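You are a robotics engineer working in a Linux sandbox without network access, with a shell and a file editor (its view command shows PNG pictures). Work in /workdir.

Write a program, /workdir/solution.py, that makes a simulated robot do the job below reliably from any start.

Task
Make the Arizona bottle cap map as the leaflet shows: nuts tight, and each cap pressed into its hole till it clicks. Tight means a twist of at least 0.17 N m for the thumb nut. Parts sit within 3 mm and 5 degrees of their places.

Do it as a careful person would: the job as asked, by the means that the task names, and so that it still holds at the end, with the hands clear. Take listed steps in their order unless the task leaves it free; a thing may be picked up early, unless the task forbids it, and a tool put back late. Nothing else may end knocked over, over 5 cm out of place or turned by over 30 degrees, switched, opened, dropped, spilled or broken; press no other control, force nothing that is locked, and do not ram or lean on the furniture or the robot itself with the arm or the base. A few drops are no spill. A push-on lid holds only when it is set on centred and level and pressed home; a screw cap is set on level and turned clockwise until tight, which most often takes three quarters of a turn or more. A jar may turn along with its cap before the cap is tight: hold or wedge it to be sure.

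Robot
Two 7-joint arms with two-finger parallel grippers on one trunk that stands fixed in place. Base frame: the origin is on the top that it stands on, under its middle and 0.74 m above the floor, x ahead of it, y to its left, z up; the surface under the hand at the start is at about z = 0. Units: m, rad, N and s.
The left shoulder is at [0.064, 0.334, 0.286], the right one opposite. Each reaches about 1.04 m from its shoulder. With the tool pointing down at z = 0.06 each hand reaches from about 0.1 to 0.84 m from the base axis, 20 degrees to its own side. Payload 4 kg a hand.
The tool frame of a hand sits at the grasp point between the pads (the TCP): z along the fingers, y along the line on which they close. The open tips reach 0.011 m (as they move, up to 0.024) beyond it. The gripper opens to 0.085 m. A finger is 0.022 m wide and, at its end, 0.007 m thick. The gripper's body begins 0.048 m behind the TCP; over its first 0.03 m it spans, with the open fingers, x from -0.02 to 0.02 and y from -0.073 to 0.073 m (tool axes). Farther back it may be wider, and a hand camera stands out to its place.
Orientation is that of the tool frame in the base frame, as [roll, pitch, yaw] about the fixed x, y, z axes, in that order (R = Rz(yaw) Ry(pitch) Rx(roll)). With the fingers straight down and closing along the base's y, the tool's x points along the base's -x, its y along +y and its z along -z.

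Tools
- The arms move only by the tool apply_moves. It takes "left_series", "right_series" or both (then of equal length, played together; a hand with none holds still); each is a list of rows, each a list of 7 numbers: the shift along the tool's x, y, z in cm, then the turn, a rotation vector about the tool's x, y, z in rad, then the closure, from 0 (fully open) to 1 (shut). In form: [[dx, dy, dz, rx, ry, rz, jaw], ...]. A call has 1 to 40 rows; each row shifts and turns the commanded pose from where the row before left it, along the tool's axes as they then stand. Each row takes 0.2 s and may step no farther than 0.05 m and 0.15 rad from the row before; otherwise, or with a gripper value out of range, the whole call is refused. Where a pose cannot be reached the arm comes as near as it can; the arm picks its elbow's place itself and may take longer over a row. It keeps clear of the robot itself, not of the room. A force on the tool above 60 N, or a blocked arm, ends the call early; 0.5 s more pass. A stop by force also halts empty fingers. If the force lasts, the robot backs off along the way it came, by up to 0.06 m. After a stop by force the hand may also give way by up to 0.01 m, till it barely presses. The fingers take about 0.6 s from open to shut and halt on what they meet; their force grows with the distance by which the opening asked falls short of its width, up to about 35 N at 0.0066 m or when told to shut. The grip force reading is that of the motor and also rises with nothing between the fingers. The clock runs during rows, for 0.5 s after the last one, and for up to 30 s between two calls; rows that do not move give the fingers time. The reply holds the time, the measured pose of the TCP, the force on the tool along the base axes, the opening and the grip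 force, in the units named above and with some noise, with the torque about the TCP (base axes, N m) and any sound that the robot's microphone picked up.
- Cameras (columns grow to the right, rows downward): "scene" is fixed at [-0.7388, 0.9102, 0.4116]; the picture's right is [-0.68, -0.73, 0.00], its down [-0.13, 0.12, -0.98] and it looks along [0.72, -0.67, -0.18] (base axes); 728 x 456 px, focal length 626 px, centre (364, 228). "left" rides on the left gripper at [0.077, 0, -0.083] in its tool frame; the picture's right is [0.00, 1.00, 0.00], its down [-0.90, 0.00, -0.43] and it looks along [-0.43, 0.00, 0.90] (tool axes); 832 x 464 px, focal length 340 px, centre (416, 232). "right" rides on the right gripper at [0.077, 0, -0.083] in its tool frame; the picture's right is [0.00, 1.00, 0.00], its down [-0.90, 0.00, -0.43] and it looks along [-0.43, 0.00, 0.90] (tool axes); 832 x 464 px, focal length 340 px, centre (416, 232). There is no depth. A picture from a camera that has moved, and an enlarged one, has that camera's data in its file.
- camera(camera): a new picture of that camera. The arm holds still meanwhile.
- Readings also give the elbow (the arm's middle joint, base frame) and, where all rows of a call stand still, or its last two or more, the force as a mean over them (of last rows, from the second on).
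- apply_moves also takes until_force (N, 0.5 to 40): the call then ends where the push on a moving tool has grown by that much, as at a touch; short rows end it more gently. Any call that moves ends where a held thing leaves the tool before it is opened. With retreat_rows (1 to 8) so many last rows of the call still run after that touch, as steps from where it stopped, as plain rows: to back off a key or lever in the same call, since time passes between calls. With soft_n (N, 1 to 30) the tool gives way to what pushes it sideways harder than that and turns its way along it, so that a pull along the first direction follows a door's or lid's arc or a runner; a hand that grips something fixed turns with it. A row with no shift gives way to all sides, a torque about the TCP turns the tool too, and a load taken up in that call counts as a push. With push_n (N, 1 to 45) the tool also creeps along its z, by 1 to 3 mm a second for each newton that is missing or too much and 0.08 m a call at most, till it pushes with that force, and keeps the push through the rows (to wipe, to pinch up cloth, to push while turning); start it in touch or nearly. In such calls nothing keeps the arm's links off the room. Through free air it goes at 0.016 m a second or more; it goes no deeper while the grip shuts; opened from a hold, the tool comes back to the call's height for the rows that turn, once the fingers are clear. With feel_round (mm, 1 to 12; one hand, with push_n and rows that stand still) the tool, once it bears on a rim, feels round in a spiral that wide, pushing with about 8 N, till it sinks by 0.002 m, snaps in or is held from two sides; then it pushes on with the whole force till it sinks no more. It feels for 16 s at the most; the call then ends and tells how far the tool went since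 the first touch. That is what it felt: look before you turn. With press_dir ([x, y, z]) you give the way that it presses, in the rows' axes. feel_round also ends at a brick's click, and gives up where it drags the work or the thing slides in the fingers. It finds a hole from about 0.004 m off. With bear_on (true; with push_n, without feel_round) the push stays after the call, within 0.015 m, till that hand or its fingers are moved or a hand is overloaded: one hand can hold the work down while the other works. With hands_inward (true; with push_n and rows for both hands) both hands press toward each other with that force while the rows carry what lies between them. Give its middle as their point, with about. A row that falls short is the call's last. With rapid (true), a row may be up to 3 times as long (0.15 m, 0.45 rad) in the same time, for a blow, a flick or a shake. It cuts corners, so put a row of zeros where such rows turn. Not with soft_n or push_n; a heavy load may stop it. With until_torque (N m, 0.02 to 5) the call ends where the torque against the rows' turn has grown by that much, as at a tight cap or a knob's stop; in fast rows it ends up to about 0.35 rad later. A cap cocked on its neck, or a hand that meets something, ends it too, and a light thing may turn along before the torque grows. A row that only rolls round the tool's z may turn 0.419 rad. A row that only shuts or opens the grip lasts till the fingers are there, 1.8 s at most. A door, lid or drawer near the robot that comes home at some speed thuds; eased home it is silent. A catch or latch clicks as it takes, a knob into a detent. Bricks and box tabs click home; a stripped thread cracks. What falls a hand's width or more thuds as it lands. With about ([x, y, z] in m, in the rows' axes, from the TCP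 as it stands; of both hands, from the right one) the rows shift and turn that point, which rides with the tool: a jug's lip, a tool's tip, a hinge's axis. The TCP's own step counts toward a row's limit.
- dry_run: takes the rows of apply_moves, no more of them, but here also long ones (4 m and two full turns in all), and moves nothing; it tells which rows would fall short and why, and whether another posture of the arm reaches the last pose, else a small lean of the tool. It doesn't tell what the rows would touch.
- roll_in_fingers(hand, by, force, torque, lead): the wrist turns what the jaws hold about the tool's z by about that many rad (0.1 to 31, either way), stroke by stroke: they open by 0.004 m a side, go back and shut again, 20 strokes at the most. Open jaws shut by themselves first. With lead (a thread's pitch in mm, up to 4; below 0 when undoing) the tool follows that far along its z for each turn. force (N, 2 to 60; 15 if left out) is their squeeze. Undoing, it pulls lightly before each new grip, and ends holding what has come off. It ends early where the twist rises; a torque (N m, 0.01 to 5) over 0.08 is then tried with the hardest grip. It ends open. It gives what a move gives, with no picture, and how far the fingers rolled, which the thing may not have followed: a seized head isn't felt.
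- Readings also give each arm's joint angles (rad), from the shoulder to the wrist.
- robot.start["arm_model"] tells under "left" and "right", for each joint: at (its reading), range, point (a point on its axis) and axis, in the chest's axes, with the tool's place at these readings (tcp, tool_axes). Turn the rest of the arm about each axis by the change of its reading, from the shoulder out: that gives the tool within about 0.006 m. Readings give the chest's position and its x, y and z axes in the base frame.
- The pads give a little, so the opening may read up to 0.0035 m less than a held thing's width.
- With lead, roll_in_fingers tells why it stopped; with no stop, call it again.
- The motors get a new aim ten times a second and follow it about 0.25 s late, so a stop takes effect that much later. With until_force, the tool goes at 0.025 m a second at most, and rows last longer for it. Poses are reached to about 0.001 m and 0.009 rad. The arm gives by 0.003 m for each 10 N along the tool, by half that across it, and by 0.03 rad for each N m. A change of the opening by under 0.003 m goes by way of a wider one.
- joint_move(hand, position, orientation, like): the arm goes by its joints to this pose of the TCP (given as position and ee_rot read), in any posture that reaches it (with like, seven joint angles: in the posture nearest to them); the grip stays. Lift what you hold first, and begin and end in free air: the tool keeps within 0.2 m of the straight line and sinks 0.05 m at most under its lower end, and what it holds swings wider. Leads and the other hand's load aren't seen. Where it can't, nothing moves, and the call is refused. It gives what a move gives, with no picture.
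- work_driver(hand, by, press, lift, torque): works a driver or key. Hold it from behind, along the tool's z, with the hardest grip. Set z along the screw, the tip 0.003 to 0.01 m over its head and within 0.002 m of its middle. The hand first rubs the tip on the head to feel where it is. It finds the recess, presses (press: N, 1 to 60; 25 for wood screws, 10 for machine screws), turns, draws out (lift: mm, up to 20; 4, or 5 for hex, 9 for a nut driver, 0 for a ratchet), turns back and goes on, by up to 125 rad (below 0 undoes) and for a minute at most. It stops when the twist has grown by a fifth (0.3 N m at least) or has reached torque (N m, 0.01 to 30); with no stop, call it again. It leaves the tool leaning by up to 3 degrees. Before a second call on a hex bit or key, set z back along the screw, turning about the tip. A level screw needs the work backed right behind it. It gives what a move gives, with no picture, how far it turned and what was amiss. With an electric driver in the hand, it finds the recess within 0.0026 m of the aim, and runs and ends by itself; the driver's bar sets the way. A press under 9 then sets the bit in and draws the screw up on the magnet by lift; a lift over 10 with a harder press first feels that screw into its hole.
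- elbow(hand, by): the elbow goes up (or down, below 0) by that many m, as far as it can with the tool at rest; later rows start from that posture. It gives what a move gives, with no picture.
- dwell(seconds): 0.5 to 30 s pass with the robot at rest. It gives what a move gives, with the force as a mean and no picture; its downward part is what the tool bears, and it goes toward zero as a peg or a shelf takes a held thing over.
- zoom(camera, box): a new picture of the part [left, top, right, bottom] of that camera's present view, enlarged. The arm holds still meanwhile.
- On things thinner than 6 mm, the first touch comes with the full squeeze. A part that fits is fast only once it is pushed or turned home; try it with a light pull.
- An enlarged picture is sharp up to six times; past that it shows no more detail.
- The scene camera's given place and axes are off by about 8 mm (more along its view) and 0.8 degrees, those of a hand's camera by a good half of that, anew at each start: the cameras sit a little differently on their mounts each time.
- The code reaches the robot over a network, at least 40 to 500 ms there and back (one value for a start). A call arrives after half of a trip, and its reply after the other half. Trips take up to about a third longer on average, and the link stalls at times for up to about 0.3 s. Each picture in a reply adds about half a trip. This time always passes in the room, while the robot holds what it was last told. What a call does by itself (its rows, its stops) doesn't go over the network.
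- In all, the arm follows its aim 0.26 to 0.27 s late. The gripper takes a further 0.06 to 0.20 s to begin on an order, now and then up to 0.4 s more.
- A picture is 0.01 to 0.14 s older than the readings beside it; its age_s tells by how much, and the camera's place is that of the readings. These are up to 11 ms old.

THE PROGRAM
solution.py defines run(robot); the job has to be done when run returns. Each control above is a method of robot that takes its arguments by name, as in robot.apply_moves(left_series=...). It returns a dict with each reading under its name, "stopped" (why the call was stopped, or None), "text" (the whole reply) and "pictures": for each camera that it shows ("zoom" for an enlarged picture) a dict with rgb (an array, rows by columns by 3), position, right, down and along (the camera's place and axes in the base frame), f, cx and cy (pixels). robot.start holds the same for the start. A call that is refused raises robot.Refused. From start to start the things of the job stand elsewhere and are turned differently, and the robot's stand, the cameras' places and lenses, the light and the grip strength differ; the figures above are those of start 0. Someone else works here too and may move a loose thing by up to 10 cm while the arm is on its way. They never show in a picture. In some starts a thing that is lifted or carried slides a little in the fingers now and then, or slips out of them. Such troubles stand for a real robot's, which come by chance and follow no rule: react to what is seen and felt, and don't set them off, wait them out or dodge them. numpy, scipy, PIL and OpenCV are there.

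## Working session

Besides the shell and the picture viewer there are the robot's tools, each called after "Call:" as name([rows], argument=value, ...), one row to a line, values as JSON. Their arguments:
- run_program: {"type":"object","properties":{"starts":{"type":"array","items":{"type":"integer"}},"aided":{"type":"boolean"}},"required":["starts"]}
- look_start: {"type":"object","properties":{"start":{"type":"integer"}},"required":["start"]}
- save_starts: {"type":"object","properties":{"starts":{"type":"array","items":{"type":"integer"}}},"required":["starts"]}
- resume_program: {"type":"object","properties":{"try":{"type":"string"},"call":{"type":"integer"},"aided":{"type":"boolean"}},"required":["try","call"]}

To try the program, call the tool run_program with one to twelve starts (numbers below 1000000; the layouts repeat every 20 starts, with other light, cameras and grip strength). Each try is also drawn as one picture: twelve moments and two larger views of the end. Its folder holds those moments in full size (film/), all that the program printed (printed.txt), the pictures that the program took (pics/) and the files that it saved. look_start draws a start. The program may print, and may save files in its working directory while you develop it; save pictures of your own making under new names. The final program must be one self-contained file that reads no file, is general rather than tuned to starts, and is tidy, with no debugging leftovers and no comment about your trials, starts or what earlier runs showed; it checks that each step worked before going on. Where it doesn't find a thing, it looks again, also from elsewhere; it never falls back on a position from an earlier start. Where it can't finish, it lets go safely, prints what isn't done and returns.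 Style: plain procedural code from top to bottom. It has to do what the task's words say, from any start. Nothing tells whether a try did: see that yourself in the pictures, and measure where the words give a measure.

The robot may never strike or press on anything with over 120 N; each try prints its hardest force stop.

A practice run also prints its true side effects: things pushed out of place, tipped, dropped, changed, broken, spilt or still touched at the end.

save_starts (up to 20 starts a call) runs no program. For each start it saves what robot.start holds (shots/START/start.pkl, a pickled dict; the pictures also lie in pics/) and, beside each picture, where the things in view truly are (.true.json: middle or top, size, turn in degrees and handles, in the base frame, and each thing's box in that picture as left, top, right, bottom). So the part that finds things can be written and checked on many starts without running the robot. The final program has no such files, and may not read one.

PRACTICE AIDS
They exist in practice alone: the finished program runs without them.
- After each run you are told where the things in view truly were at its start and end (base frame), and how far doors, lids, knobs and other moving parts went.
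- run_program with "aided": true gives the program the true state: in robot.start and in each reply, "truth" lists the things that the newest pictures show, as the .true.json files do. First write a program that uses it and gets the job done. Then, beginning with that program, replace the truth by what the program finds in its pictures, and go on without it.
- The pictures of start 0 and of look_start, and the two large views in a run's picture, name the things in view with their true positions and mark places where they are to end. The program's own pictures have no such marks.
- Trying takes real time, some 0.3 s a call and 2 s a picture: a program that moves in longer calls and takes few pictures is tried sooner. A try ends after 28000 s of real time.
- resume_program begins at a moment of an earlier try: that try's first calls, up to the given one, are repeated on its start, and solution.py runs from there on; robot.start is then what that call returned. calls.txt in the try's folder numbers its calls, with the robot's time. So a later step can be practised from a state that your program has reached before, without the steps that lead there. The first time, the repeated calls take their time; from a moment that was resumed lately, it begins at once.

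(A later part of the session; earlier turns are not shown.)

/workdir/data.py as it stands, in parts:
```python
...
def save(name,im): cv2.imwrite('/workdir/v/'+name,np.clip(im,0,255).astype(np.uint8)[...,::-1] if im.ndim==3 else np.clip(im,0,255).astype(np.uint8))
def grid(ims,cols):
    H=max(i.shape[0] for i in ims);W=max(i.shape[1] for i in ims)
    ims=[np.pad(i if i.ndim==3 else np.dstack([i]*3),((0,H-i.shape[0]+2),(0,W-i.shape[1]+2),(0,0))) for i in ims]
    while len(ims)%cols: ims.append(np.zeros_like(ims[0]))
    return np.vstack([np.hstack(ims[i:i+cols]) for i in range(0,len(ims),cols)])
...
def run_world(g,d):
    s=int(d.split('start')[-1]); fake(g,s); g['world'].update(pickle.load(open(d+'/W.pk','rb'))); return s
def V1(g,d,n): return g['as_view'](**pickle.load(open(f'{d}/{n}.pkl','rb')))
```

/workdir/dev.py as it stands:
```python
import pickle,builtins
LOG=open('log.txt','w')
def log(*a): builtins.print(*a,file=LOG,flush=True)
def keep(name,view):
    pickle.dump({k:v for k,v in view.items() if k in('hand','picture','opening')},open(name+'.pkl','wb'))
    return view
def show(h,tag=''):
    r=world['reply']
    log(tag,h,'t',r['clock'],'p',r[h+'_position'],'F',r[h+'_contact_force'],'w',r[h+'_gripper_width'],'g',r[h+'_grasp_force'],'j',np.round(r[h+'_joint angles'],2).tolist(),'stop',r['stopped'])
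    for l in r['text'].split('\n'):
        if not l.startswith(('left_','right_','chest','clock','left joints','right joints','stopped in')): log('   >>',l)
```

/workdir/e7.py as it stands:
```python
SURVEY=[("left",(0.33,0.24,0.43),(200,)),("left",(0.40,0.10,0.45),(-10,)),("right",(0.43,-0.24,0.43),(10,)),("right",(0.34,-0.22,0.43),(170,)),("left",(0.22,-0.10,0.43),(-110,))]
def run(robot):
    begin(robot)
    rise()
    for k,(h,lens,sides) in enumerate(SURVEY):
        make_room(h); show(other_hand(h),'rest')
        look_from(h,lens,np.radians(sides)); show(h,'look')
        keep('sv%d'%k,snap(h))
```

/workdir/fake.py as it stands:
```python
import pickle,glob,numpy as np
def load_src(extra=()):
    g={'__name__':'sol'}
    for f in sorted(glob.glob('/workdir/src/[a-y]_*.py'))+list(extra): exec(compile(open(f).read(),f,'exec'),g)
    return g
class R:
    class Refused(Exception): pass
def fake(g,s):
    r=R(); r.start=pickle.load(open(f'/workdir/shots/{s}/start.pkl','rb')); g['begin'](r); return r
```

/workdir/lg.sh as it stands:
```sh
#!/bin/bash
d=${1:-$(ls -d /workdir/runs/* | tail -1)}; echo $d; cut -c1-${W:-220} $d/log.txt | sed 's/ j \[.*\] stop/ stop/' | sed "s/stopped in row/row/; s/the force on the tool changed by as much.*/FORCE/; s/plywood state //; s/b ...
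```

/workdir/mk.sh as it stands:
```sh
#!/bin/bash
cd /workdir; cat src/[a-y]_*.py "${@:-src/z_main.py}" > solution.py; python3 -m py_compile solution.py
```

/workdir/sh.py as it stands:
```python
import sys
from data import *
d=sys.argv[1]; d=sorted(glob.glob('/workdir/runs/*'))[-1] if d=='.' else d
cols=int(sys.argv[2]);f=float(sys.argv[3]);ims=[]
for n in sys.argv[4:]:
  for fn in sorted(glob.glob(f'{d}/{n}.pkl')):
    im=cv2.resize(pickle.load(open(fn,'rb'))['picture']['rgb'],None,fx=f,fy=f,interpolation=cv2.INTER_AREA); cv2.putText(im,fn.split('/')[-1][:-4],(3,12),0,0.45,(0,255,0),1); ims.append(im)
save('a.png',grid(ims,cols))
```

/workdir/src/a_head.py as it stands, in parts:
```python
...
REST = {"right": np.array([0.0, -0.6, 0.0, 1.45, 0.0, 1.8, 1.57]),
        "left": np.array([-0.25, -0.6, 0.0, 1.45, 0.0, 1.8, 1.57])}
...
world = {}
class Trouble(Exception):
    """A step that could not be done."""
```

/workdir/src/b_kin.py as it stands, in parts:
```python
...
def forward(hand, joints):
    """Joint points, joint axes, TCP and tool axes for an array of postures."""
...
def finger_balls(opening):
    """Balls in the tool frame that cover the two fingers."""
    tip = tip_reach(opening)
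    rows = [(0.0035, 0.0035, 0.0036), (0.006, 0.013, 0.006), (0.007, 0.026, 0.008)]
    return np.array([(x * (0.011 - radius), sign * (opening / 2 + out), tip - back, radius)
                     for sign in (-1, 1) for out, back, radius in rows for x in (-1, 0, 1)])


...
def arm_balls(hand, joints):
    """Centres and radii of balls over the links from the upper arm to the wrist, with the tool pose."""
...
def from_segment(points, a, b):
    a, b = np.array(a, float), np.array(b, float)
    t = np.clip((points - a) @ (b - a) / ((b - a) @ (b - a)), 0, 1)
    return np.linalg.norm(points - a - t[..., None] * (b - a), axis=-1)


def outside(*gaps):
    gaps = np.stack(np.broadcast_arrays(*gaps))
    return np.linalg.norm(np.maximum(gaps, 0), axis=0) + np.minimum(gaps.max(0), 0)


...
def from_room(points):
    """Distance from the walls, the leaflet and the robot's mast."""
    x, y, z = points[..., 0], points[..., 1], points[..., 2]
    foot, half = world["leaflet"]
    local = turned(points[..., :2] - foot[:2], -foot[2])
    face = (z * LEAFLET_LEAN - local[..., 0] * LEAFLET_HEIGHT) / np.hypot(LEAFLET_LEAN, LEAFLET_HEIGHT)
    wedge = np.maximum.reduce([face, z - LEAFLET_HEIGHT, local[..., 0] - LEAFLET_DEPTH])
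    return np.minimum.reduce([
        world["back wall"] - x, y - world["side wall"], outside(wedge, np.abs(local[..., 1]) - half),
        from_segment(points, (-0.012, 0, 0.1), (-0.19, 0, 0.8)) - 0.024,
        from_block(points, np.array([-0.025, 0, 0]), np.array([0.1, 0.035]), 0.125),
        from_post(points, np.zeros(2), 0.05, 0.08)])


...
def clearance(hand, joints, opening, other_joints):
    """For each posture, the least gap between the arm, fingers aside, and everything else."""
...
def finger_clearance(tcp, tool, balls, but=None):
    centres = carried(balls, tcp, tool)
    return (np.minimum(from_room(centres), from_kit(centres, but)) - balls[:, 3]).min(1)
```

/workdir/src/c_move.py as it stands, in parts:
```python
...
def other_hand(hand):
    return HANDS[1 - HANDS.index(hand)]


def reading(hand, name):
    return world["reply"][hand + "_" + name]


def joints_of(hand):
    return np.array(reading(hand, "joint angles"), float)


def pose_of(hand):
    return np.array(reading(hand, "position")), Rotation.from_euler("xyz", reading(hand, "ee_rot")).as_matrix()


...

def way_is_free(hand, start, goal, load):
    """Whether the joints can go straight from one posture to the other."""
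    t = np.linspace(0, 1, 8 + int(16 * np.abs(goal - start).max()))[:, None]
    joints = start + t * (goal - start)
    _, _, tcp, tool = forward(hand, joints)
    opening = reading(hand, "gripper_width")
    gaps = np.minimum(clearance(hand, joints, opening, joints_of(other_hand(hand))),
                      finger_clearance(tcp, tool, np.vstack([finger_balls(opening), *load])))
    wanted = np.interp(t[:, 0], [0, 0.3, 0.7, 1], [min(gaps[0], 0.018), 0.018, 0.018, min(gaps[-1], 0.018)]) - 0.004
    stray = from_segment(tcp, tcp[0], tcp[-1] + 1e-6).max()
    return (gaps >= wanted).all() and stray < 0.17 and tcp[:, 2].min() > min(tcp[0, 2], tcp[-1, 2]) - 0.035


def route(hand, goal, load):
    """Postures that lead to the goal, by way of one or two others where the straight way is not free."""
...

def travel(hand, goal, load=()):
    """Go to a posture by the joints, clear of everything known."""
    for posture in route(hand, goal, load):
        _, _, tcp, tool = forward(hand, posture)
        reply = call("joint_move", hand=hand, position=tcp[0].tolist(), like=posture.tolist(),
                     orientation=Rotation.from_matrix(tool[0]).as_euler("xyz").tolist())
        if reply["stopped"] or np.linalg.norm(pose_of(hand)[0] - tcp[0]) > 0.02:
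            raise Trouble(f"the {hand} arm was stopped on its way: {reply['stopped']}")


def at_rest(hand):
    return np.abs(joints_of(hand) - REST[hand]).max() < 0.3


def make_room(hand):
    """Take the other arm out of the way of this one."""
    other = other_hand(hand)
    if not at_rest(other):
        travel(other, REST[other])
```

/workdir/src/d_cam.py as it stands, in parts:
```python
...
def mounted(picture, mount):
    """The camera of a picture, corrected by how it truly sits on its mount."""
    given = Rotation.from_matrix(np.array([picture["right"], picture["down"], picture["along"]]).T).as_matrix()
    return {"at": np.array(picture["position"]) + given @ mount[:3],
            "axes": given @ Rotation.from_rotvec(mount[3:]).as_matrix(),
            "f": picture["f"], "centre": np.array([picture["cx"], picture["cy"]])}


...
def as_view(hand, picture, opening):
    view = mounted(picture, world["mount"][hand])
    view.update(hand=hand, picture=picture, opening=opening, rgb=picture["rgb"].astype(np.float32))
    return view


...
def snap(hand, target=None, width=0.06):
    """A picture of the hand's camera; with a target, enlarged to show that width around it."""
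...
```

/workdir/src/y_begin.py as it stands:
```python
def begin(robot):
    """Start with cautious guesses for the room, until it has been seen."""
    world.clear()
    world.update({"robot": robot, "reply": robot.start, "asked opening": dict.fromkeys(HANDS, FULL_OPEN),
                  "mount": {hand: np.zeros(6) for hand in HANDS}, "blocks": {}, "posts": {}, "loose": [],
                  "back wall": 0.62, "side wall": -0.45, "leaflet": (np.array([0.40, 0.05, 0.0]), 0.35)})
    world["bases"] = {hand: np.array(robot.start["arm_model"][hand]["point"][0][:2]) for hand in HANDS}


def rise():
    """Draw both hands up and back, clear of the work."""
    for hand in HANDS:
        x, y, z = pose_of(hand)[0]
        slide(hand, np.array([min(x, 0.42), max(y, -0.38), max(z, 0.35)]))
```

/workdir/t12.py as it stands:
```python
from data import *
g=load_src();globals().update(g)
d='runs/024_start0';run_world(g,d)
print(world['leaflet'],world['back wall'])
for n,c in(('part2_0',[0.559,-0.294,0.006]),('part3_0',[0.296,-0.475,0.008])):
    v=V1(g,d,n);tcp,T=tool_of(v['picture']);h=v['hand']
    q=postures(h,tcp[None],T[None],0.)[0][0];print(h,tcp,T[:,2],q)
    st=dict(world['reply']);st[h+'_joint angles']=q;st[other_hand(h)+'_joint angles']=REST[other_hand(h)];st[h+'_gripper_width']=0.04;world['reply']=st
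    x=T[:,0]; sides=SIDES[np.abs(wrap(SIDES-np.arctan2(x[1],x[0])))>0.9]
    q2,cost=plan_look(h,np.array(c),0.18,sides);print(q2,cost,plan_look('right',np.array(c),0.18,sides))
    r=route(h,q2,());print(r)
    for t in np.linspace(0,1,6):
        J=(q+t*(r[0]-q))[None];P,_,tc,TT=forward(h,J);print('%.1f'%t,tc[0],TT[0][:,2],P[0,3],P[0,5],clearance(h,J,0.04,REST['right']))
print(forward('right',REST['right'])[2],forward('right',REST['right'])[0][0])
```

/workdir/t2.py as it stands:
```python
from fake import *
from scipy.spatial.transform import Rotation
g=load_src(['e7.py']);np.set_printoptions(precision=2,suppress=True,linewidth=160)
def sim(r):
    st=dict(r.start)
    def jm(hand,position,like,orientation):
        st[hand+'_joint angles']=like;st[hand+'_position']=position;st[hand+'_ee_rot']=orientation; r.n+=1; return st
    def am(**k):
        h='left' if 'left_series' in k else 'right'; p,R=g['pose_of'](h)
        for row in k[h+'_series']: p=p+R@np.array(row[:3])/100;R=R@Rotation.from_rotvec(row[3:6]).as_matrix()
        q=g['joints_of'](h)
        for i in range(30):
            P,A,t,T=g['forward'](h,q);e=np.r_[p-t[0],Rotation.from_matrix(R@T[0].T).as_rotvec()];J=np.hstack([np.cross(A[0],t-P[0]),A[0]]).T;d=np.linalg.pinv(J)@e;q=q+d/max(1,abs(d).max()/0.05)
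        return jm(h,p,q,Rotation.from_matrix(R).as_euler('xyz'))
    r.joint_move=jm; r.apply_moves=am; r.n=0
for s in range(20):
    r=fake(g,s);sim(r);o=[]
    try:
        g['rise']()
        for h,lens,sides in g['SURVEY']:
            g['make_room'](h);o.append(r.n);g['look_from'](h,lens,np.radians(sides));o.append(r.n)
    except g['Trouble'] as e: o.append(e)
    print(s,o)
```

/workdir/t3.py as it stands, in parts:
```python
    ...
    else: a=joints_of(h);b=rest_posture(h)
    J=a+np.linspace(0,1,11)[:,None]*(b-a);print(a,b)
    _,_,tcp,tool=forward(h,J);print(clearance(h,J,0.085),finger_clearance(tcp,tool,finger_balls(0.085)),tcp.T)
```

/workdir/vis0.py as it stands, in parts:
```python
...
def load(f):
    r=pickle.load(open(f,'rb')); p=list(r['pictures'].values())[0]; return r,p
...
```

```bash
cd /workdir && python3 - <<'E'
s=open('t12.py').read()
s=s.replace("r=route(h,q2,())","r=route(h,REST[h],())").replace("np.linspace(0,1,6)","np.linspace(0,1,11)")
open('t12.py','w').write(s)
E
python3 t12.py | head -32; python3 - <<'E'
import cv2
a=cv2.imread('/workdir/runs/024_start0/film/08_174s.png');b=cv2.imread('/workdir/shots/0/pics/000_scene.png');print(a.shape,b.shape)
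import numpy as np
cv2.imwrite('/workdir/v/a.png',np.hstack([cv2.resize(a,(728,456)),b]))
E
```

```text
(array([ 0.4325,  0.053 , -0.0175]), 0.215) 0.644
left [ 0.5301 -0.2772  0.0783] [ 0.3714 -0.2154 -0.9031] [ 0.9874  1.0478  0.      0.978   0.2898  0.7345 -0.6386]
[ 0.8939  1.3917  0.      0.1     0.      1.6131 -1.4175] inf (array([-0.0568,  0.6131,  0.    ,  1.8484, -0.3145,  0.5546,  1.0999]), np.float64(0.23399583594869952))
[array([ 0.9184,  0.529 , -0.0339,  0.8364,  0.1988,  1.3603,  0.0546]), array([-0.25, -0.6 ,  0.  ,  1.45,  0.  ,  1.8 ,  1.57])]
0.0 [ 0.5301 -0.2772  0.0783] [ 0.3715 -0.2154 -0.9031] [0.2653 0.0287 0.4961] [ 0.4154 -0.2105  0.3579] [0.0335]
0.1 [ 0.5332 -0.2719  0.1163] [ 0.3768 -0.2125 -0.9016] [0.261  0.0396 0.5147] [ 0.4167 -0.2061  0.3955] [0.0295]
0.2 [ 0.5345 -0.265   0.1542] [ 0.3808 -0.2104 -0.9004] [0.2561 0.0512 0.5327] [ 0.4168 -0.1999  0.433 ] [0.028]
0.3 [ 0.5342 -0.2565  0.1918] [ 0.3837 -0.209  -0.8995] [0.2504 0.0635 0.5501] [ 0.4156 -0.1918  0.4702] [0.0324]
0.4 [ 0.5321 -0.2465  0.2289] [ 0.3854 -0.2084 -0.8989] [0.2441 0.0764 0.5667] [ 0.413  -0.182   0.5071] [0.0375]
0.5 [ 0.5284 -0.235   0.2654] [ 0.3861 -0.2086 -0.8986] [0.2372 0.0899 0.5826] [ 0.4091 -0.1704  0.5435] [0.0454]
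0.6 [ 0.523  -0.2221  0.3012] [ 0.3859 -0.2096 -0.8984] [0.2296 0.1039 0.5977] [ 0.4038 -0.1571  0.5793] [0.0589]
0.7 [ 0.516  -0.2078  0.3362] [ 0.3849 -0.2114 -0.8984] [0.2214 0.1185 0.612 ] [ 0.397  -0.1422  0.6143] [0.0815]
0.8 [ 0.5072 -0.1921  0.3703] [ 0.3831 -0.214  -0.8986] [0.2125 0.1335 0.6253] [ 0.3888 -0.1258  0.6485] [0.1022]
0.9 [ 0.4969 -0.1751  0.4033] [ 0.3807 -0.2174 -0.8988] [0.2031 0.1489 0.6378] [ 0.3793 -0.1078  0.6816] [0.1115]
1.0 [ 0.485  -0.157   0.4352] [ 0.3779 -0.2214 -0.899 ] [0.1931 0.1647 0.6493] [ 0.3682 -0.0884  0.7135] [0.1224]
left [ 0.2871 -0.4429  0.08  ] [ 0.11   -0.4162 -0.9026] [ 1.2776  1.1175  0.      0.8134 -0.0215  0.766   0.0451]
[ 1.2834  1.3951  0.      0.1     0.      1.589  -1.2833] inf (array([-0.5552,  0.3482,  0.    ,  2.3537, -0.0001,  0.4397,  0.2935]), np.float64(0.5706010976201936))
[array([ 0.3801,  0.1021,  0.0027,  1.2001, -0.0094,  1.3683,  0.9026]), array([-0.25, -0.6 ,  0.  ,  1.45,  0.  ,  1.8 ,  1.57])]
0.0 [ 0.2871 -0.4429  0.08  ] [ 0.11   -0.4162 -0.9026] [ 0.1745 -0.0306  0.4702] [ 0.2533 -0.3141  0.3594] [0.0747]
0.1 [ 0.3506 -0.4068  0.1365] [ 0.148  -0.4067 -0.9015] [0.1986 0.0002 0.5076] [ 0.305  -0.2809  0.4155] [0.0606]
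0.2 [ 0.4072 -0.3614  0.191 ] [ 0.1853 -0.3938 -0.9003] [0.2165 0.0356 0.5427] [ 0.3501 -0.2394  0.4697] [0.0689]
0.3 [ 0.4557 -0.3079  0.2432] [ 0.2215 -0.3773 -0.8992] [0.2275 0.0743 0.5752] [ 0.3874 -0.191   0.5215] [0.1054]
0.4 [ 0.4949 -0.2479  0.2926] [ 0.2564 -0.3574 -0.8981] [0.231  0.1149 0.6046] [ 0.4157 -0.1372  0.5705] [0.0854]
0.5 [ 0.5239 -0.1832  0.3388] [ 0.2895 -0.3342 -0.8969] [0.2268 0.156  0.6308] [ 0.4345 -0.0796  0.6164] [0.0734]
0.6 [ 0.5423 -0.1156  0.3816] [ 0.3206 -0.3079 -0.8958] [0.215  0.196  0.6535] [ 0.4432 -0.0201  0.6588] [0.057]
0.7 [ 0.5498 -0.047   0.4205] [ 0.3493 -0.2787 -0.8946] [0.1958 0.2336 0.6724] [0.4418 0.0394 0.6974] [0.0514]
0.8 [0.5466 0.0208 0.4554] [ 0.3754 -0.2467 -0.8934] [0.17   0.2674 0.6872] [0.4306 0.0973 0.7319] [0.0563]
0.9 [0.5333 0.0859 0.486 ] [ 0.3985 -0.2123 -0.8922] [0.1383 0.2962 0.698 ] [0.4101 0.1518 0.7621] [0.0713]
1.0 [0.5106 0.1468 0.5121] [ 0.4185 -0.1757 -0.8911] [0.1018 0.3191 0.7045] [0.3812 0.2013 0.7879] [0.0952]
[[ 0.2047 -0.3287  0.5679]] [[ 0.06   -0.33    0.1576]
 [ 0.06   -0.3353  0.2859]
 [-0.0588 -0.3417  0.4596]
(400, 640, 3) (456, 728, 3)
```

View /workdir/v/a.png

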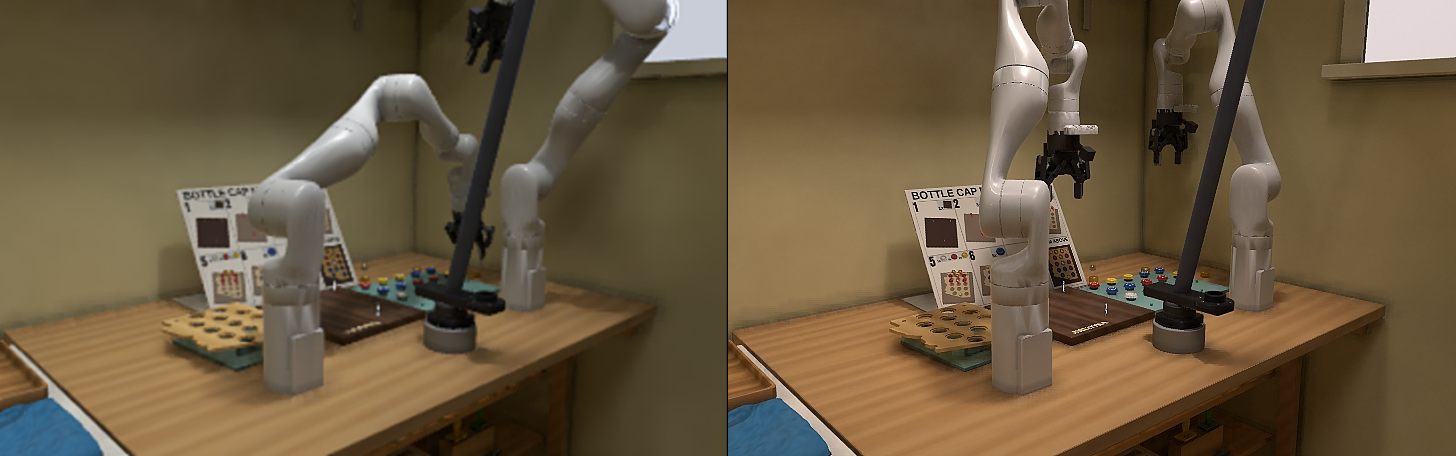

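```bash
cd /workdir && cat > e10.py <<'E'
def run(robot):
    begin(robot); rise(); make_room('left'); travel('left',REST['left'])
    for h,qs in (('left',([0,-0.9,0,1.9,0,0.2,1.57],[0.9,-0.9,0,1.9,0,0.2,1.57],[0.9,-0.9,0,1.5,0,0.5,1.57],[-0.5,-0.9,0,1.9,0,0.2,1.57])),):
        for k,q in enumerate(qs):
            try:
                travel(h,np.array(q)); keep(f'up{k}',snap(h)); show(h)
            except Trouble as e: log(k,e)
E
./mk.sh dev.py e10.py; python3 - <<'E'
from data import *
g=load_src();globals().update(g);fake(g,0)
for q in ([0,-0.9,0,1.9,0,0.2,1.57],[0.9,-0.9,0,1.9,0,0.2,1.57],[0.9,-0.9,0,1.5,0,0.5,1.57]):
    P,_,t,T=forward('left',np.array(q));print(t,T[0][:,0],T[0][:,2],P[0,3],P[0,5])
E
```

```text
[[0.2834 0.3287 0.8294]] [-0.0004 -1.      0.0008] [ 0.932  -0.0001  0.3623] [-0.2696  0.3354  0.5474] [-0.0051  0.3289  0.7172]
[[0.1978 0.1542 0.8294]] [-0.7836 -0.6213  0.0008] [ 0.5793 -0.7301  0.3623] [-0.1407  0.5915  0.5474] [0.0187 0.3803 0.7172]
[[0.1359 0.2322 0.9472]] [-0.7836 -0.6212  0.0008] [ 0.5539 -0.6982  0.4536] [-0.1407  0.5915  0.5474] [-0.0354  0.4484  0.8068]
```

```bash
cd /workdir && python3 - <<'E'
from data import *
g=load_src();globals().update(g);fake(g,0)
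for q in ([0,-0.9,0,2.4,0,-0.3,0],[0.9,-0.9,0,2.4,0,-0.3,0],[1.3,-0.5,0,2.2,0,-0.3,0],[0.6,-0.9,0,1.9,0,0.4,0]):
    P,_,t,T=forward('left',np.array(q));print(t,T[0][:,0],T[0][:,2],P[0,3],P[0,5])
E
sed -i "s/(('left',(.*)),):/(('left',([0,-0.9,0,2.4,0,-0.3,0],[0.9,-0.9,0,2.4,0,-0.3,0],[1.3,-0.5,0,2.2,0,-0.3,0],[0.6,-0.9,0,1.9,0,0.4,0])),):/" e10.py; ./mk.sh dev.py e10.py; cat e10.py
```

```text
[[0.3324 0.3287 0.6818]] [-0.3623  0.0001  0.932 ] [ 0.932  -0.      0.3623] [-0.2696  0.3354  0.5474] [0.0439 0.3289 0.5696]
[[0.2283 0.1158 0.6818]] [-0.2252  0.2839  0.932 ] [ 0.5793 -0.7301  0.3623] [-0.1407  0.5915  0.5474] [0.0491 0.3419 0.5696]
[[ 0.1697 -0.0702  0.6672]] [-0.0454  0.1638  0.9855] [ 0.2636 -0.9495  0.1699] [0.0112 0.5258 0.6552] [0.0883 0.2237 0.6146]
[[0.2572 0.1934 0.7698]] [-0.1402  0.096   0.9855] [ 0.8133 -0.5565  0.1699] [-0.209   0.5205  0.5474] [0.0056 0.3658 0.7172]
def run(robot):
    begin(robot); rise(); make_room('left'); travel('left',REST['left'])
    for h,qs in (('left',([0,-0.9,0,2.4,0,-0.3,0],[0.9,-0.9,0,2.4,0,-0.3,0],[1.3,-0.5,0,2.2,0,-0.3,0],[0.6,-0.9,0,1.9,0,0.4,0])),):
            try:
                travel(h,np.array(q)); keep(f'up{k}',snap(h)); show(h)
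            except Trouble as e: log(k,e)
```

Call:
run_program(starts=[0], aided=true)

```text
start 0: the program ran to its end; ended at 33 s after 11 calls; force stops 0; side effects: none; picture: runs/025_start0/film.png
truly, at the start (base frame, m): map plaque middle [0.27, 0.045, 0.024], turned -88.0 degrees; plywood state cutout middle [0.258, 0.322, 0.041], turned -85.0 degrees; spacer middle [0.559, -0.294, 0.006], turned -152.0 degrees; thumb nut middle [0.296, -0.475, 0.008], turned -18.0 degrees; thumb nut middle [0.435, -0.383, 0.008], turned 80.0 degrees; thumb nut middle [0.456, -0.202, 0.008], turned 150.0 degrees; yellow bottle cap middle [0.379, -0.193, 0.021], turned 0.0 degrees; red bottle cap middle [0.379, -0.131, 0.021], turned 0.0 degrees; yellow bottle cap middle [0.379, -0.255, 0.021], turned 0.0 degrees; red bottle cap middle [0.251, -0.255, 0.021], turned 0.0 degrees; red bottle cap middle [0.315, -0.255, 0.021], turned 0.0 degrees; white bottle cap middle [0.251, -0.131, 0.021], turned 0.0 degrees; red bottle cap middle [0.315, -0.317, 0.021], turned 0.0 degrees; blue bottle cap middle [0.315, -0.193, 0.021], turned 0.0 degrees; blue bottle cap middle [0.379, -0.379, 0.021], turned 0.0 degrees; blue bottle cap middle [0.379, -0.317, 0.021], turned 0.0 degrees
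truly, at the end (base frame, m): map plaque middle [0.27, 0.045, 0.024], turned -88.0 degrees; plywood state cutout middle [0.258, 0.322, 0.041], turned -85.0 degrees; spacer middle [0.559, -0.294, 0.006], turned -152.0 degrees; thumb nut middle [0.296, -0.475, 0.008], turned -18.0 degrees; thumb nut middle [0.435, -0.383, 0.008], turned 80.0 degrees; thumb nut middle [0.456, -0.202, 0.008], turned 150.0 degrees; yellow bottle cap middle [0.379, -0.193, 0.021], turned 0.0 degrees; yellow bottle cap middle [0.315, -0.379, 0.021], turned 0.0 degrees; red bottle cap middle [0.379, -0.131, 0.021], turned 0.0 degrees; yellow bottle cap middle [0.379, -0.255, 0.021], turned 0.0 degrees; red bottle cap middle [0.251, -0.255, 0.021], turned 0.0 degrees; red bottle cap middle [0.315, -0.255, 0.021], turned 0.0 degrees; white bottle cap middle [0.251, -0.131, 0.021], turned 0.0 degrees; red bottle cap middle [0.315, -0.317, 0.021], turned 0.0 degrees; blue bottle cap middle [0.315, -0.193, 0.021], turned 0.0 degrees; blue bottle cap middle [0.379, -0.379, 0.021], turned 0.0 degrees
```

```bash
cd /workdir && ./lg.sh; python3 sh.py . 2 0.9 'up*'
```

```text
/workdir/runs/025_start0
0 joint_move was refused: it found no way there; nothing moved
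1 joint_move was refused: it found no way there; nothing moved
2 joint_move was refused: it found no way there; nothing moved
 left t 33.0 p [0.2568, 0.193, 0.7695] F [-0.6, -0.1, 0.8] w 0.0851 g 0.1
8 33.2 s camera
```

View /workdir/v/a.png

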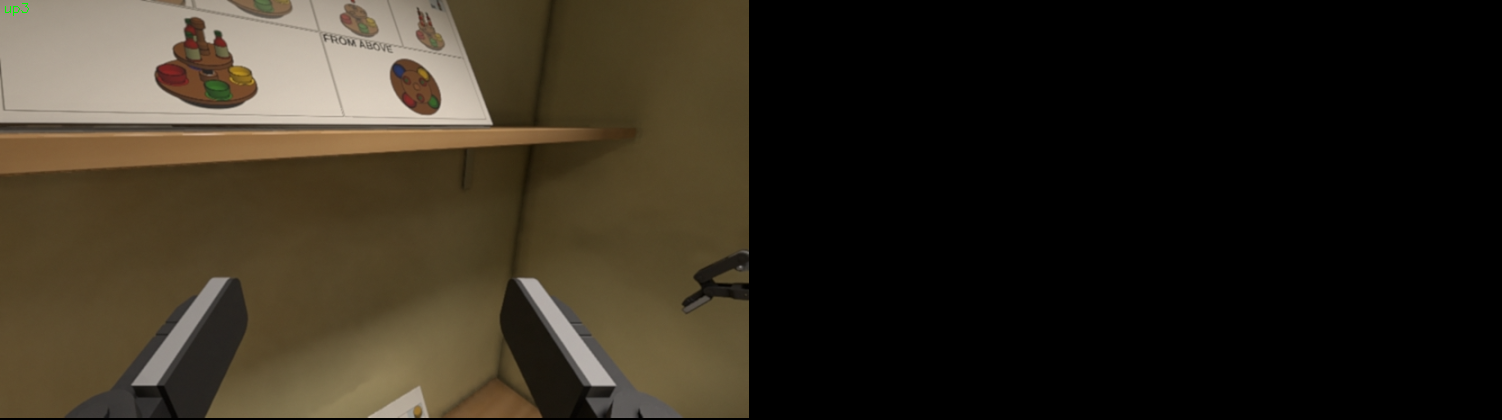

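```bash
cd /workdir && python3 - <<'E'
from data import *
g=load_src();globals().update(g);run_world(g,'runs/024_start0')
v=V1(g,'runs/025_start0','up3');print(v['at'])
def ray(v,u,w): return v['axes']@np.array([(u-v['centre'][0])/v['f'],(w-v['centre'][1])/v['f'],1])
def hit(v,u,w,ax,val): r=ray(v,u,w); return v['at']+r*(val-v['at'][ax])/r[ax]
for u,w in((637,128),(637,137),(498,378)): print(hit(v,u/.9,w/.9,1,-0.59))
for x in(0.40,0.42,0.44): print(x,hit(v,0,133/.9,0,x),hit(v,0,173/.9,0,x))
print('bracket',hit(v,466/.9,150/.9,0,0.64),hit(v,466/.9,190/.9,0,0.64))
st=world['robot'].start;sc=as_view('left',st['pictures']['scene'],0) if 0 else mounted(st['pictures']['scene'],np.zeros(6))
for u,w in((595,65),(595,77),(727,80),(612,60),(657,305)): print('sill',hit(sc,u,w,1,-0.59),hit(sc,u,w,1,-0.54))
E
```

```text
[0.1942 0.2372 0.8284]
[ 0.4258 -0.59    0.8209]
[ 0.4223 -0.59    0.8027]
[ 0.6419 -0.59   -0.0025]
0.4 [0.4    0.2936 0.8222] [0.4    0.2974 0.8049]
0.42 [0.42   0.2991 0.8216] [0.42   0.3032 0.8026]
0.44 [0.44   0.3046 0.821 ] [0.44   0.3091 0.8004]
bracket [ 0.64   -0.3159  0.7706] [ 0.64   -0.3285  0.6793]
sill [ 0.0429 -0.59    0.5335] [ 0.0168 -0.54    0.5295]
sill [ 0.0409 -0.59    0.5046] [ 0.0149 -0.54    0.5015]
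sill [-0.2583 -0.59    0.4855] [-0.2743 -0.54    0.4831]
sill [ 0.0001 -0.59    0.5428] [-0.0245 -0.54    0.5385]
sill [-0.1541 -0.59   -0.0371] [-0.1735 -0.54   -0.0222]
```

```bash
cd /workdir && python3 - <<'E'
p='src/b_kin.py';s=open(p).read()
s=s.replace('''"""Distance from the walls, the leaflet and the robot's mast."""''','''"""Distance from the walls with their shelf and sill, the leaflet and the robot's mast."""''')
s=s.replace('''        world["back wall"] - x, y - world["side wall"], outside(wedge, np.abs(local[..., 1]) - half),
''','''        back, side, outside(back - 0.235, 0.77 - z), outside(side - 0.05, 0.55 - back, 0.47 - z, z - 0.55),
        outside(wedge, np.abs(local[..., 1]) - half),
''')
s=s.replace('''    foot, half = world["leaflet"]
    local''','''    back, side = world["back wall"] - x, y - world["side wall"]
    foot, half = world["leaflet"]
    local''')
open(p,'w').write(s)
s=open('t2.py').read()
s=s.replace("g=load_src(['e7.py'])","g=load_src()").replace("for h,lens,sides in g['SURVEY']","for h,lens,sides in g['OVERVIEW']").replace("np.radians(sides)","np.radians([sides])").replace("for s in range(20):","for s in range(20) if __name__=='__main__' else ():")
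open('t2.py','w').write(s)
E
python3 t2.py
```

```text
0 [Trouble('no free way for the right arm')]
1 [4, 5, 5, 6, 6, 7, 8, Trouble('the right camera cannot get to [ 0.43 -0.24  0.43]')]
2 [Trouble('no free way for the right arm')]
3 [Trouble('no free way for the right arm')]
4 [Trouble('no free way for the right arm')]
5 [3, 4, 4, 5, 5, 6, 7, Trouble('the right camera cannot get to [ 0.43 -0.24  0.43]')]
6 [Trouble('no free way for the right arm')]
7 [Trouble('no free way for the right arm')]
8 [Trouble('no free way for the right arm')]
9 [Trouble('no free way for the right arm')]
10 [4, 5, 5, 6, 6, 7, 8, Trouble('the right camera cannot get to [ 0.43 -0.24  0.43]')]
11 [Trouble('no free way for the right arm')]
12 [Trouble('no free way for the right arm')]
13 [Trouble('no free way for the right arm')]
14 [Trouble('no free way for the right arm')]
15 [Trouble('no free way for the right arm')]
16 [Trouble('no free way for the right arm')]
17 [Trouble('no free way for the right arm')]
18 [Trouble('no free way for the right arm')]
19 [Trouble('no free way for the right arm')]
```

```bash
cd /workdir && python3 - <<'E'
p='src/b_kin.py';s=open(p).read()
s=s.replace('outside(back - 0.235, 0.77 - z), outside(side - 0.05, 0.55 - back, 0.47 - z, z - 0.55)','outside(back - 0.225, 0.79 - z), outside(side - 0.04, 0.58 - back, 0.49 - z, z - 0.54)')
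open(p,'w').write(s)
p='src/y_begin.py';s=open(p).read()
s=s.replace('"back wall": 0.62, "side wall": -0.45','"back wall": 0.635, "side wall": -0.47')
open(p,'w').write(s)
E
python3 t2.py; python3 - <<'E'
from t2 import *
globals().update(g);np.set_printoptions(precision=3)
for s in (0,8,3):
    r=fake(g,s);sim(r);rise();q=joints_of('right');print(s,q,pose_of('left')[0],pose_of('right')[0])
    J=q+np.linspace(0,1,11)[:,None]*(REST['right']-q);print(clearance('right',J,0.085,joints_of('left')))
    L,R,_,_=arm_balls('right',J);print((from_room(L)-R).min(1),(from_room(L)-R).argmin(1))
E
```

```text
0 [4, 5, 5, 6, 6, 7, 8, 9, 9, 10]
1 [3, 4, 4, 5, 5, 6, 7, 8, 8, 9]
2 [4, 5, 5, 6, 6, 7, 8, 9, 9, 10]
3 [4, 5, 5, 6, 6, 7, 8, 9, 9, 10]
4 [5, 6, 6, 7, 7, 8, 9, 10, 10, 11]
5 [3, 4, 4, 5, 5, 6, 7, 8, 8, 9]
6 [4, 5, 5, 6, 6, 7, 8, 9, 9, 10]
7 [4, 5, 5, 6, 6, 7, 8, 9, 9, 10]
8 [4, 5, 5, 6, 6, 7, 8, 9, 9, 10]
9 [4, 5, 5, 6, 6, 7, 8, 9, 9, 10]
10 [3, 4, 4, 5, 5, 6, 7, 8, 8, 9]
11 [4, 5, 5, 6, 6, 7, 8, 9, 9, 10]
12 [4, 5, 5, 6, 6, 7, 8, 9, 9, 10]
13 [5, 6, 6, 7, 7, 8, 9, 10, 10, 11]
14 [4, 5, 5, 6, 6, 7, 8, 9, 9, 10]
15 [4, 5, 5, 6, 6, 7, 8, 9, 9, 10]
16 [4, 5, 5, 6, 6, 7, 8, 9, 9, 10]
17 [4, 5, 5, 6, 6, 7, 8, 9, 9, 10]
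18 [3, 4, 4, 5, 5, 6, 7, 8, 8, 9]
19 [4, 5, 5, 6, 6, 7, 8, 9, 9, 10]
0 [ 0.45   0.132  0.69   1.605 -0.085  1.435 -2.895] [ 0.375 -0.027  0.35 ] [ 0.42 -0.38  0.35]
[ 0.013  0.014  0.002 -0.009 -0.004  0.01   0.025  0.026  0.029  0.033  0.036]
[0.032 0.026 0.021 0.019 0.019 0.021 0.025 0.026 0.029 0.033 0.036] [8 8 8 8 8 8 2 2 2 3 3]
8 [ 0.789  0.187  1.133  1.613 -0.17   1.451 -2.784] [0.42  0.046 0.35 ] [ 0.42 -0.38  0.35]
[ 0.013  0.01  -0.006 -0.017 -0.014 -0.006 -0.001  0.01   0.022  0.028  0.036]
[ 0.032  0.018  0.007 -0.001 -0.006 -0.006 -0.001  0.01   0.022  0.028  0.036] [8 8 8 8 8 8 8 8 2 3 3]
3 [ 0.821  0.179  1.13   1.618 -0.164  1.447 -2.818] [0.42  0.038 0.35 ] [ 0.42 -0.37  0.35]
[ 0.023  0.019  0.001 -0.011 -0.009 -0.003  0.001  0.011  0.021  0.027  0.036]
[ 0.042  0.027  0.014  0.004 -0.001 -0.003  0.001  0.011  0.021  0.027  0.036] [8 8 8 8 8 8 8 8 2 3 3]
```

```bash
cd /workdir && python3 - <<'E'
p='src/c_move.py';s=open(p).read()
a=s.index('def way_is_free');b=s.index('def travel')
s=s[:a]+'''def way_is_free(hand, start, goal, load, margin):
    """Whether the joints can go straight from one posture to the other."""
    t = np.linspace(0, 1, 8 + int(16 * np.abs(goal - start).max()))[:, None]
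    joints = start + t * (goal - start)
    _, _, tcp, tool = forward(hand, joints)
    opening = reading(hand, "gripper_width")
    gaps = np.minimum(clearance(hand, joints, opening, joints_of(other_hand(hand))),
                      finger_clearance(tcp, tool, np.vstack([finger_balls(opening), *load])))
    wanted = np.interp(t[:, 0], [0, 0.3, 0.7, 1], [min(gaps[0], margin), margin, margin, min(gaps[-1], margin)]) - 0.004
    stray = from_segment(tcp, tcp[0], tcp[-1] + 1e-6).max()
    return (gaps >= wanted).all() and stray < 0.17 and tcp[:, 2].min() > min(tcp[0, 2], tcp[-1, 2]) - 0.035


def detours(hand, start, goal, spread):
    """Free postures around the straight way between two others, the nearest first."""
    random = np.random.default_rng(0)
    vias = start + np.clip(random.uniform(-0.3, 1.3, (300, 1)), 0, 1) * (goal - start)
    change = spread * random.uniform([-0.7, -0.7, -0.2, -0.7, 0, 0, 0], [0.7, 0.15, 0.2, 0.5, 0, 0, 0], (300, 7))
    change[:, 5] = -change[:, 1] - change[:, 3]
    vias += change * random.uniform(0.1, 1, (300, 1))
    vias[::2, 6] = random.choice([start[6], goal[6]], 150)
    limits = np.array(world["robot"].start["arm_model"][hand]["range"])
    vias = vias[((vias > limits[:, 0] + 0.05) & (vias < limits[:, 1] - 0.05)).all(1) & (vias[:, 3] > 0.35)]
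    vias = vias[clearance(hand, vias, reading(hand, "gripper_width"), joints_of(other_hand(hand))) > 0.02]
    return vias[np.argsort(np.linalg.norm(vias - start, axis=1) + np.linalg.norm(vias - goal, axis=1))]


def route(hand, goal, load):
    """Postures that lead to the goal, by way of one or two others where the straight way is not free."""
    start = joints_of(hand)
    for margin, spread in ((0.018, 1), (0.009, 1.4)):
        if way_is_free(hand, start, goal, load, margin):
            return [goal]
        firsts, lasts = [], []
        for via in detours(hand, start, goal, spread):
            first, last = way_is_free(hand, start, via, load, margin), way_is_free(hand, via, goal, load, margin)
            if first and last:
                return [via, goal]
            firsts += [via] * int(first)
            lasts += [via] * int(last)
        for first in firsts[::max(1, len(firsts) // 15)]:
            for last in lasts[::max(1, len(lasts) // 15)]:
                if way_is_free(hand, first, last, load, margin):
                    return [first, last, goal]
    raise Trouble(f"no free way for the {hand} arm")


'''+s[b:]
s=s.replace("np.abs(joints_of(hand) - REST[hand]).max() < 0.3","np.abs(joints_of(hand) - REST[hand])[:6].max() < 0.1")
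s=s.replace('''def make_room(hand):
    """Take the other arm out of the way of this one."""
    other = other_hand(hand)
    if not at_rest(other):
        travel(other, REST[other])''','''def make_room(hand):
    """Take the other arm out of the way of this one."""
    other = other_hand(hand)
    if not at_rest(other):
        travel(other, np.append(REST[other][:6], joints_of(other)[6]))''')
open(p,'w').write(s)
E
python3 t2.py | tr '\n' ' '; python3 - <<'E'
from data import *
g=load_src();globals().update(g);ims=[]
for d in sorted(glob.glob('runs/024*')):
    for f in sorted(glob.glob(d+'/part*.pkl')):
        im=pickle.load(open(f,'rb'))['picture']['rgb'];im=cv2.resize(im[100:364,284:548],None,fx=.56,fy=.56,interpolation=cv2.INTER_AREA);cv2.putText(im,d[14:]+f.split('part')[1][:-4].join(':_')[:-1],(3,12),0,0.4,(0,255,0),1);ims.append(im)
save('a.png',grid(ims,10))
E
```

```text
0 [3, 4, 4, 5, 5, 6, 7, 8, 8, 9] 1 [3, 4, 4, 5, 5, 6, 7, 8, 8, 9] 2 [4, 5, 5, 6, 6, 7, 8, 9, 9, 10] 3 [4, 5, 5, 6, 6, 7, 8, 9, 9, 10] 4 [4, 5, 5, 6, 6, 7, 8, 9, 9, 10] 5 [3, 4, 4, 5, 5, 6, 7, 8, 8, 9] 6 [3, 4, 4, 5, 5, 6, 7, 8, 8, 9] 7 [3, 4, 4, 5, 5, 6, 7, 8, 8, 9] 8 [4, 5, 5, 6, 6, 7, 8, 9, 9, 10] 9 [3, 4, 4, 5, 5, 6, 7, 8, 8, 9] 10 [3, 4, 4, 5, 5, 6, 7, 8, 8, 9] 11 [4, 5, 5, 6, 6, 7, 8, 9, 9, 10] 12 [3, 4, 4, 5, 5, 6, 7, 8, 8, 9] 13 [5, 6, 6, 7, 7, 8, 9, 10, 10, 11] 14 [4, 5, 5, 6, 6, 7, 8, 9, 9, 10] 15 [4, 5, 5, 6, 6, 7, 8, 9, 9, 10] 16 [4, 5, 5, 6, 6, 7, 8, 9, 9, 10] 17 [4, 5, 5, 6, 6, 7, 8, 9, 9, 10] 18 [3, 4, 4, 5, 5, 6, 7, 8, 8, 9] 19 [4, 5, 5, 6, 6, 7, 8, 9, 9, 10] 
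```

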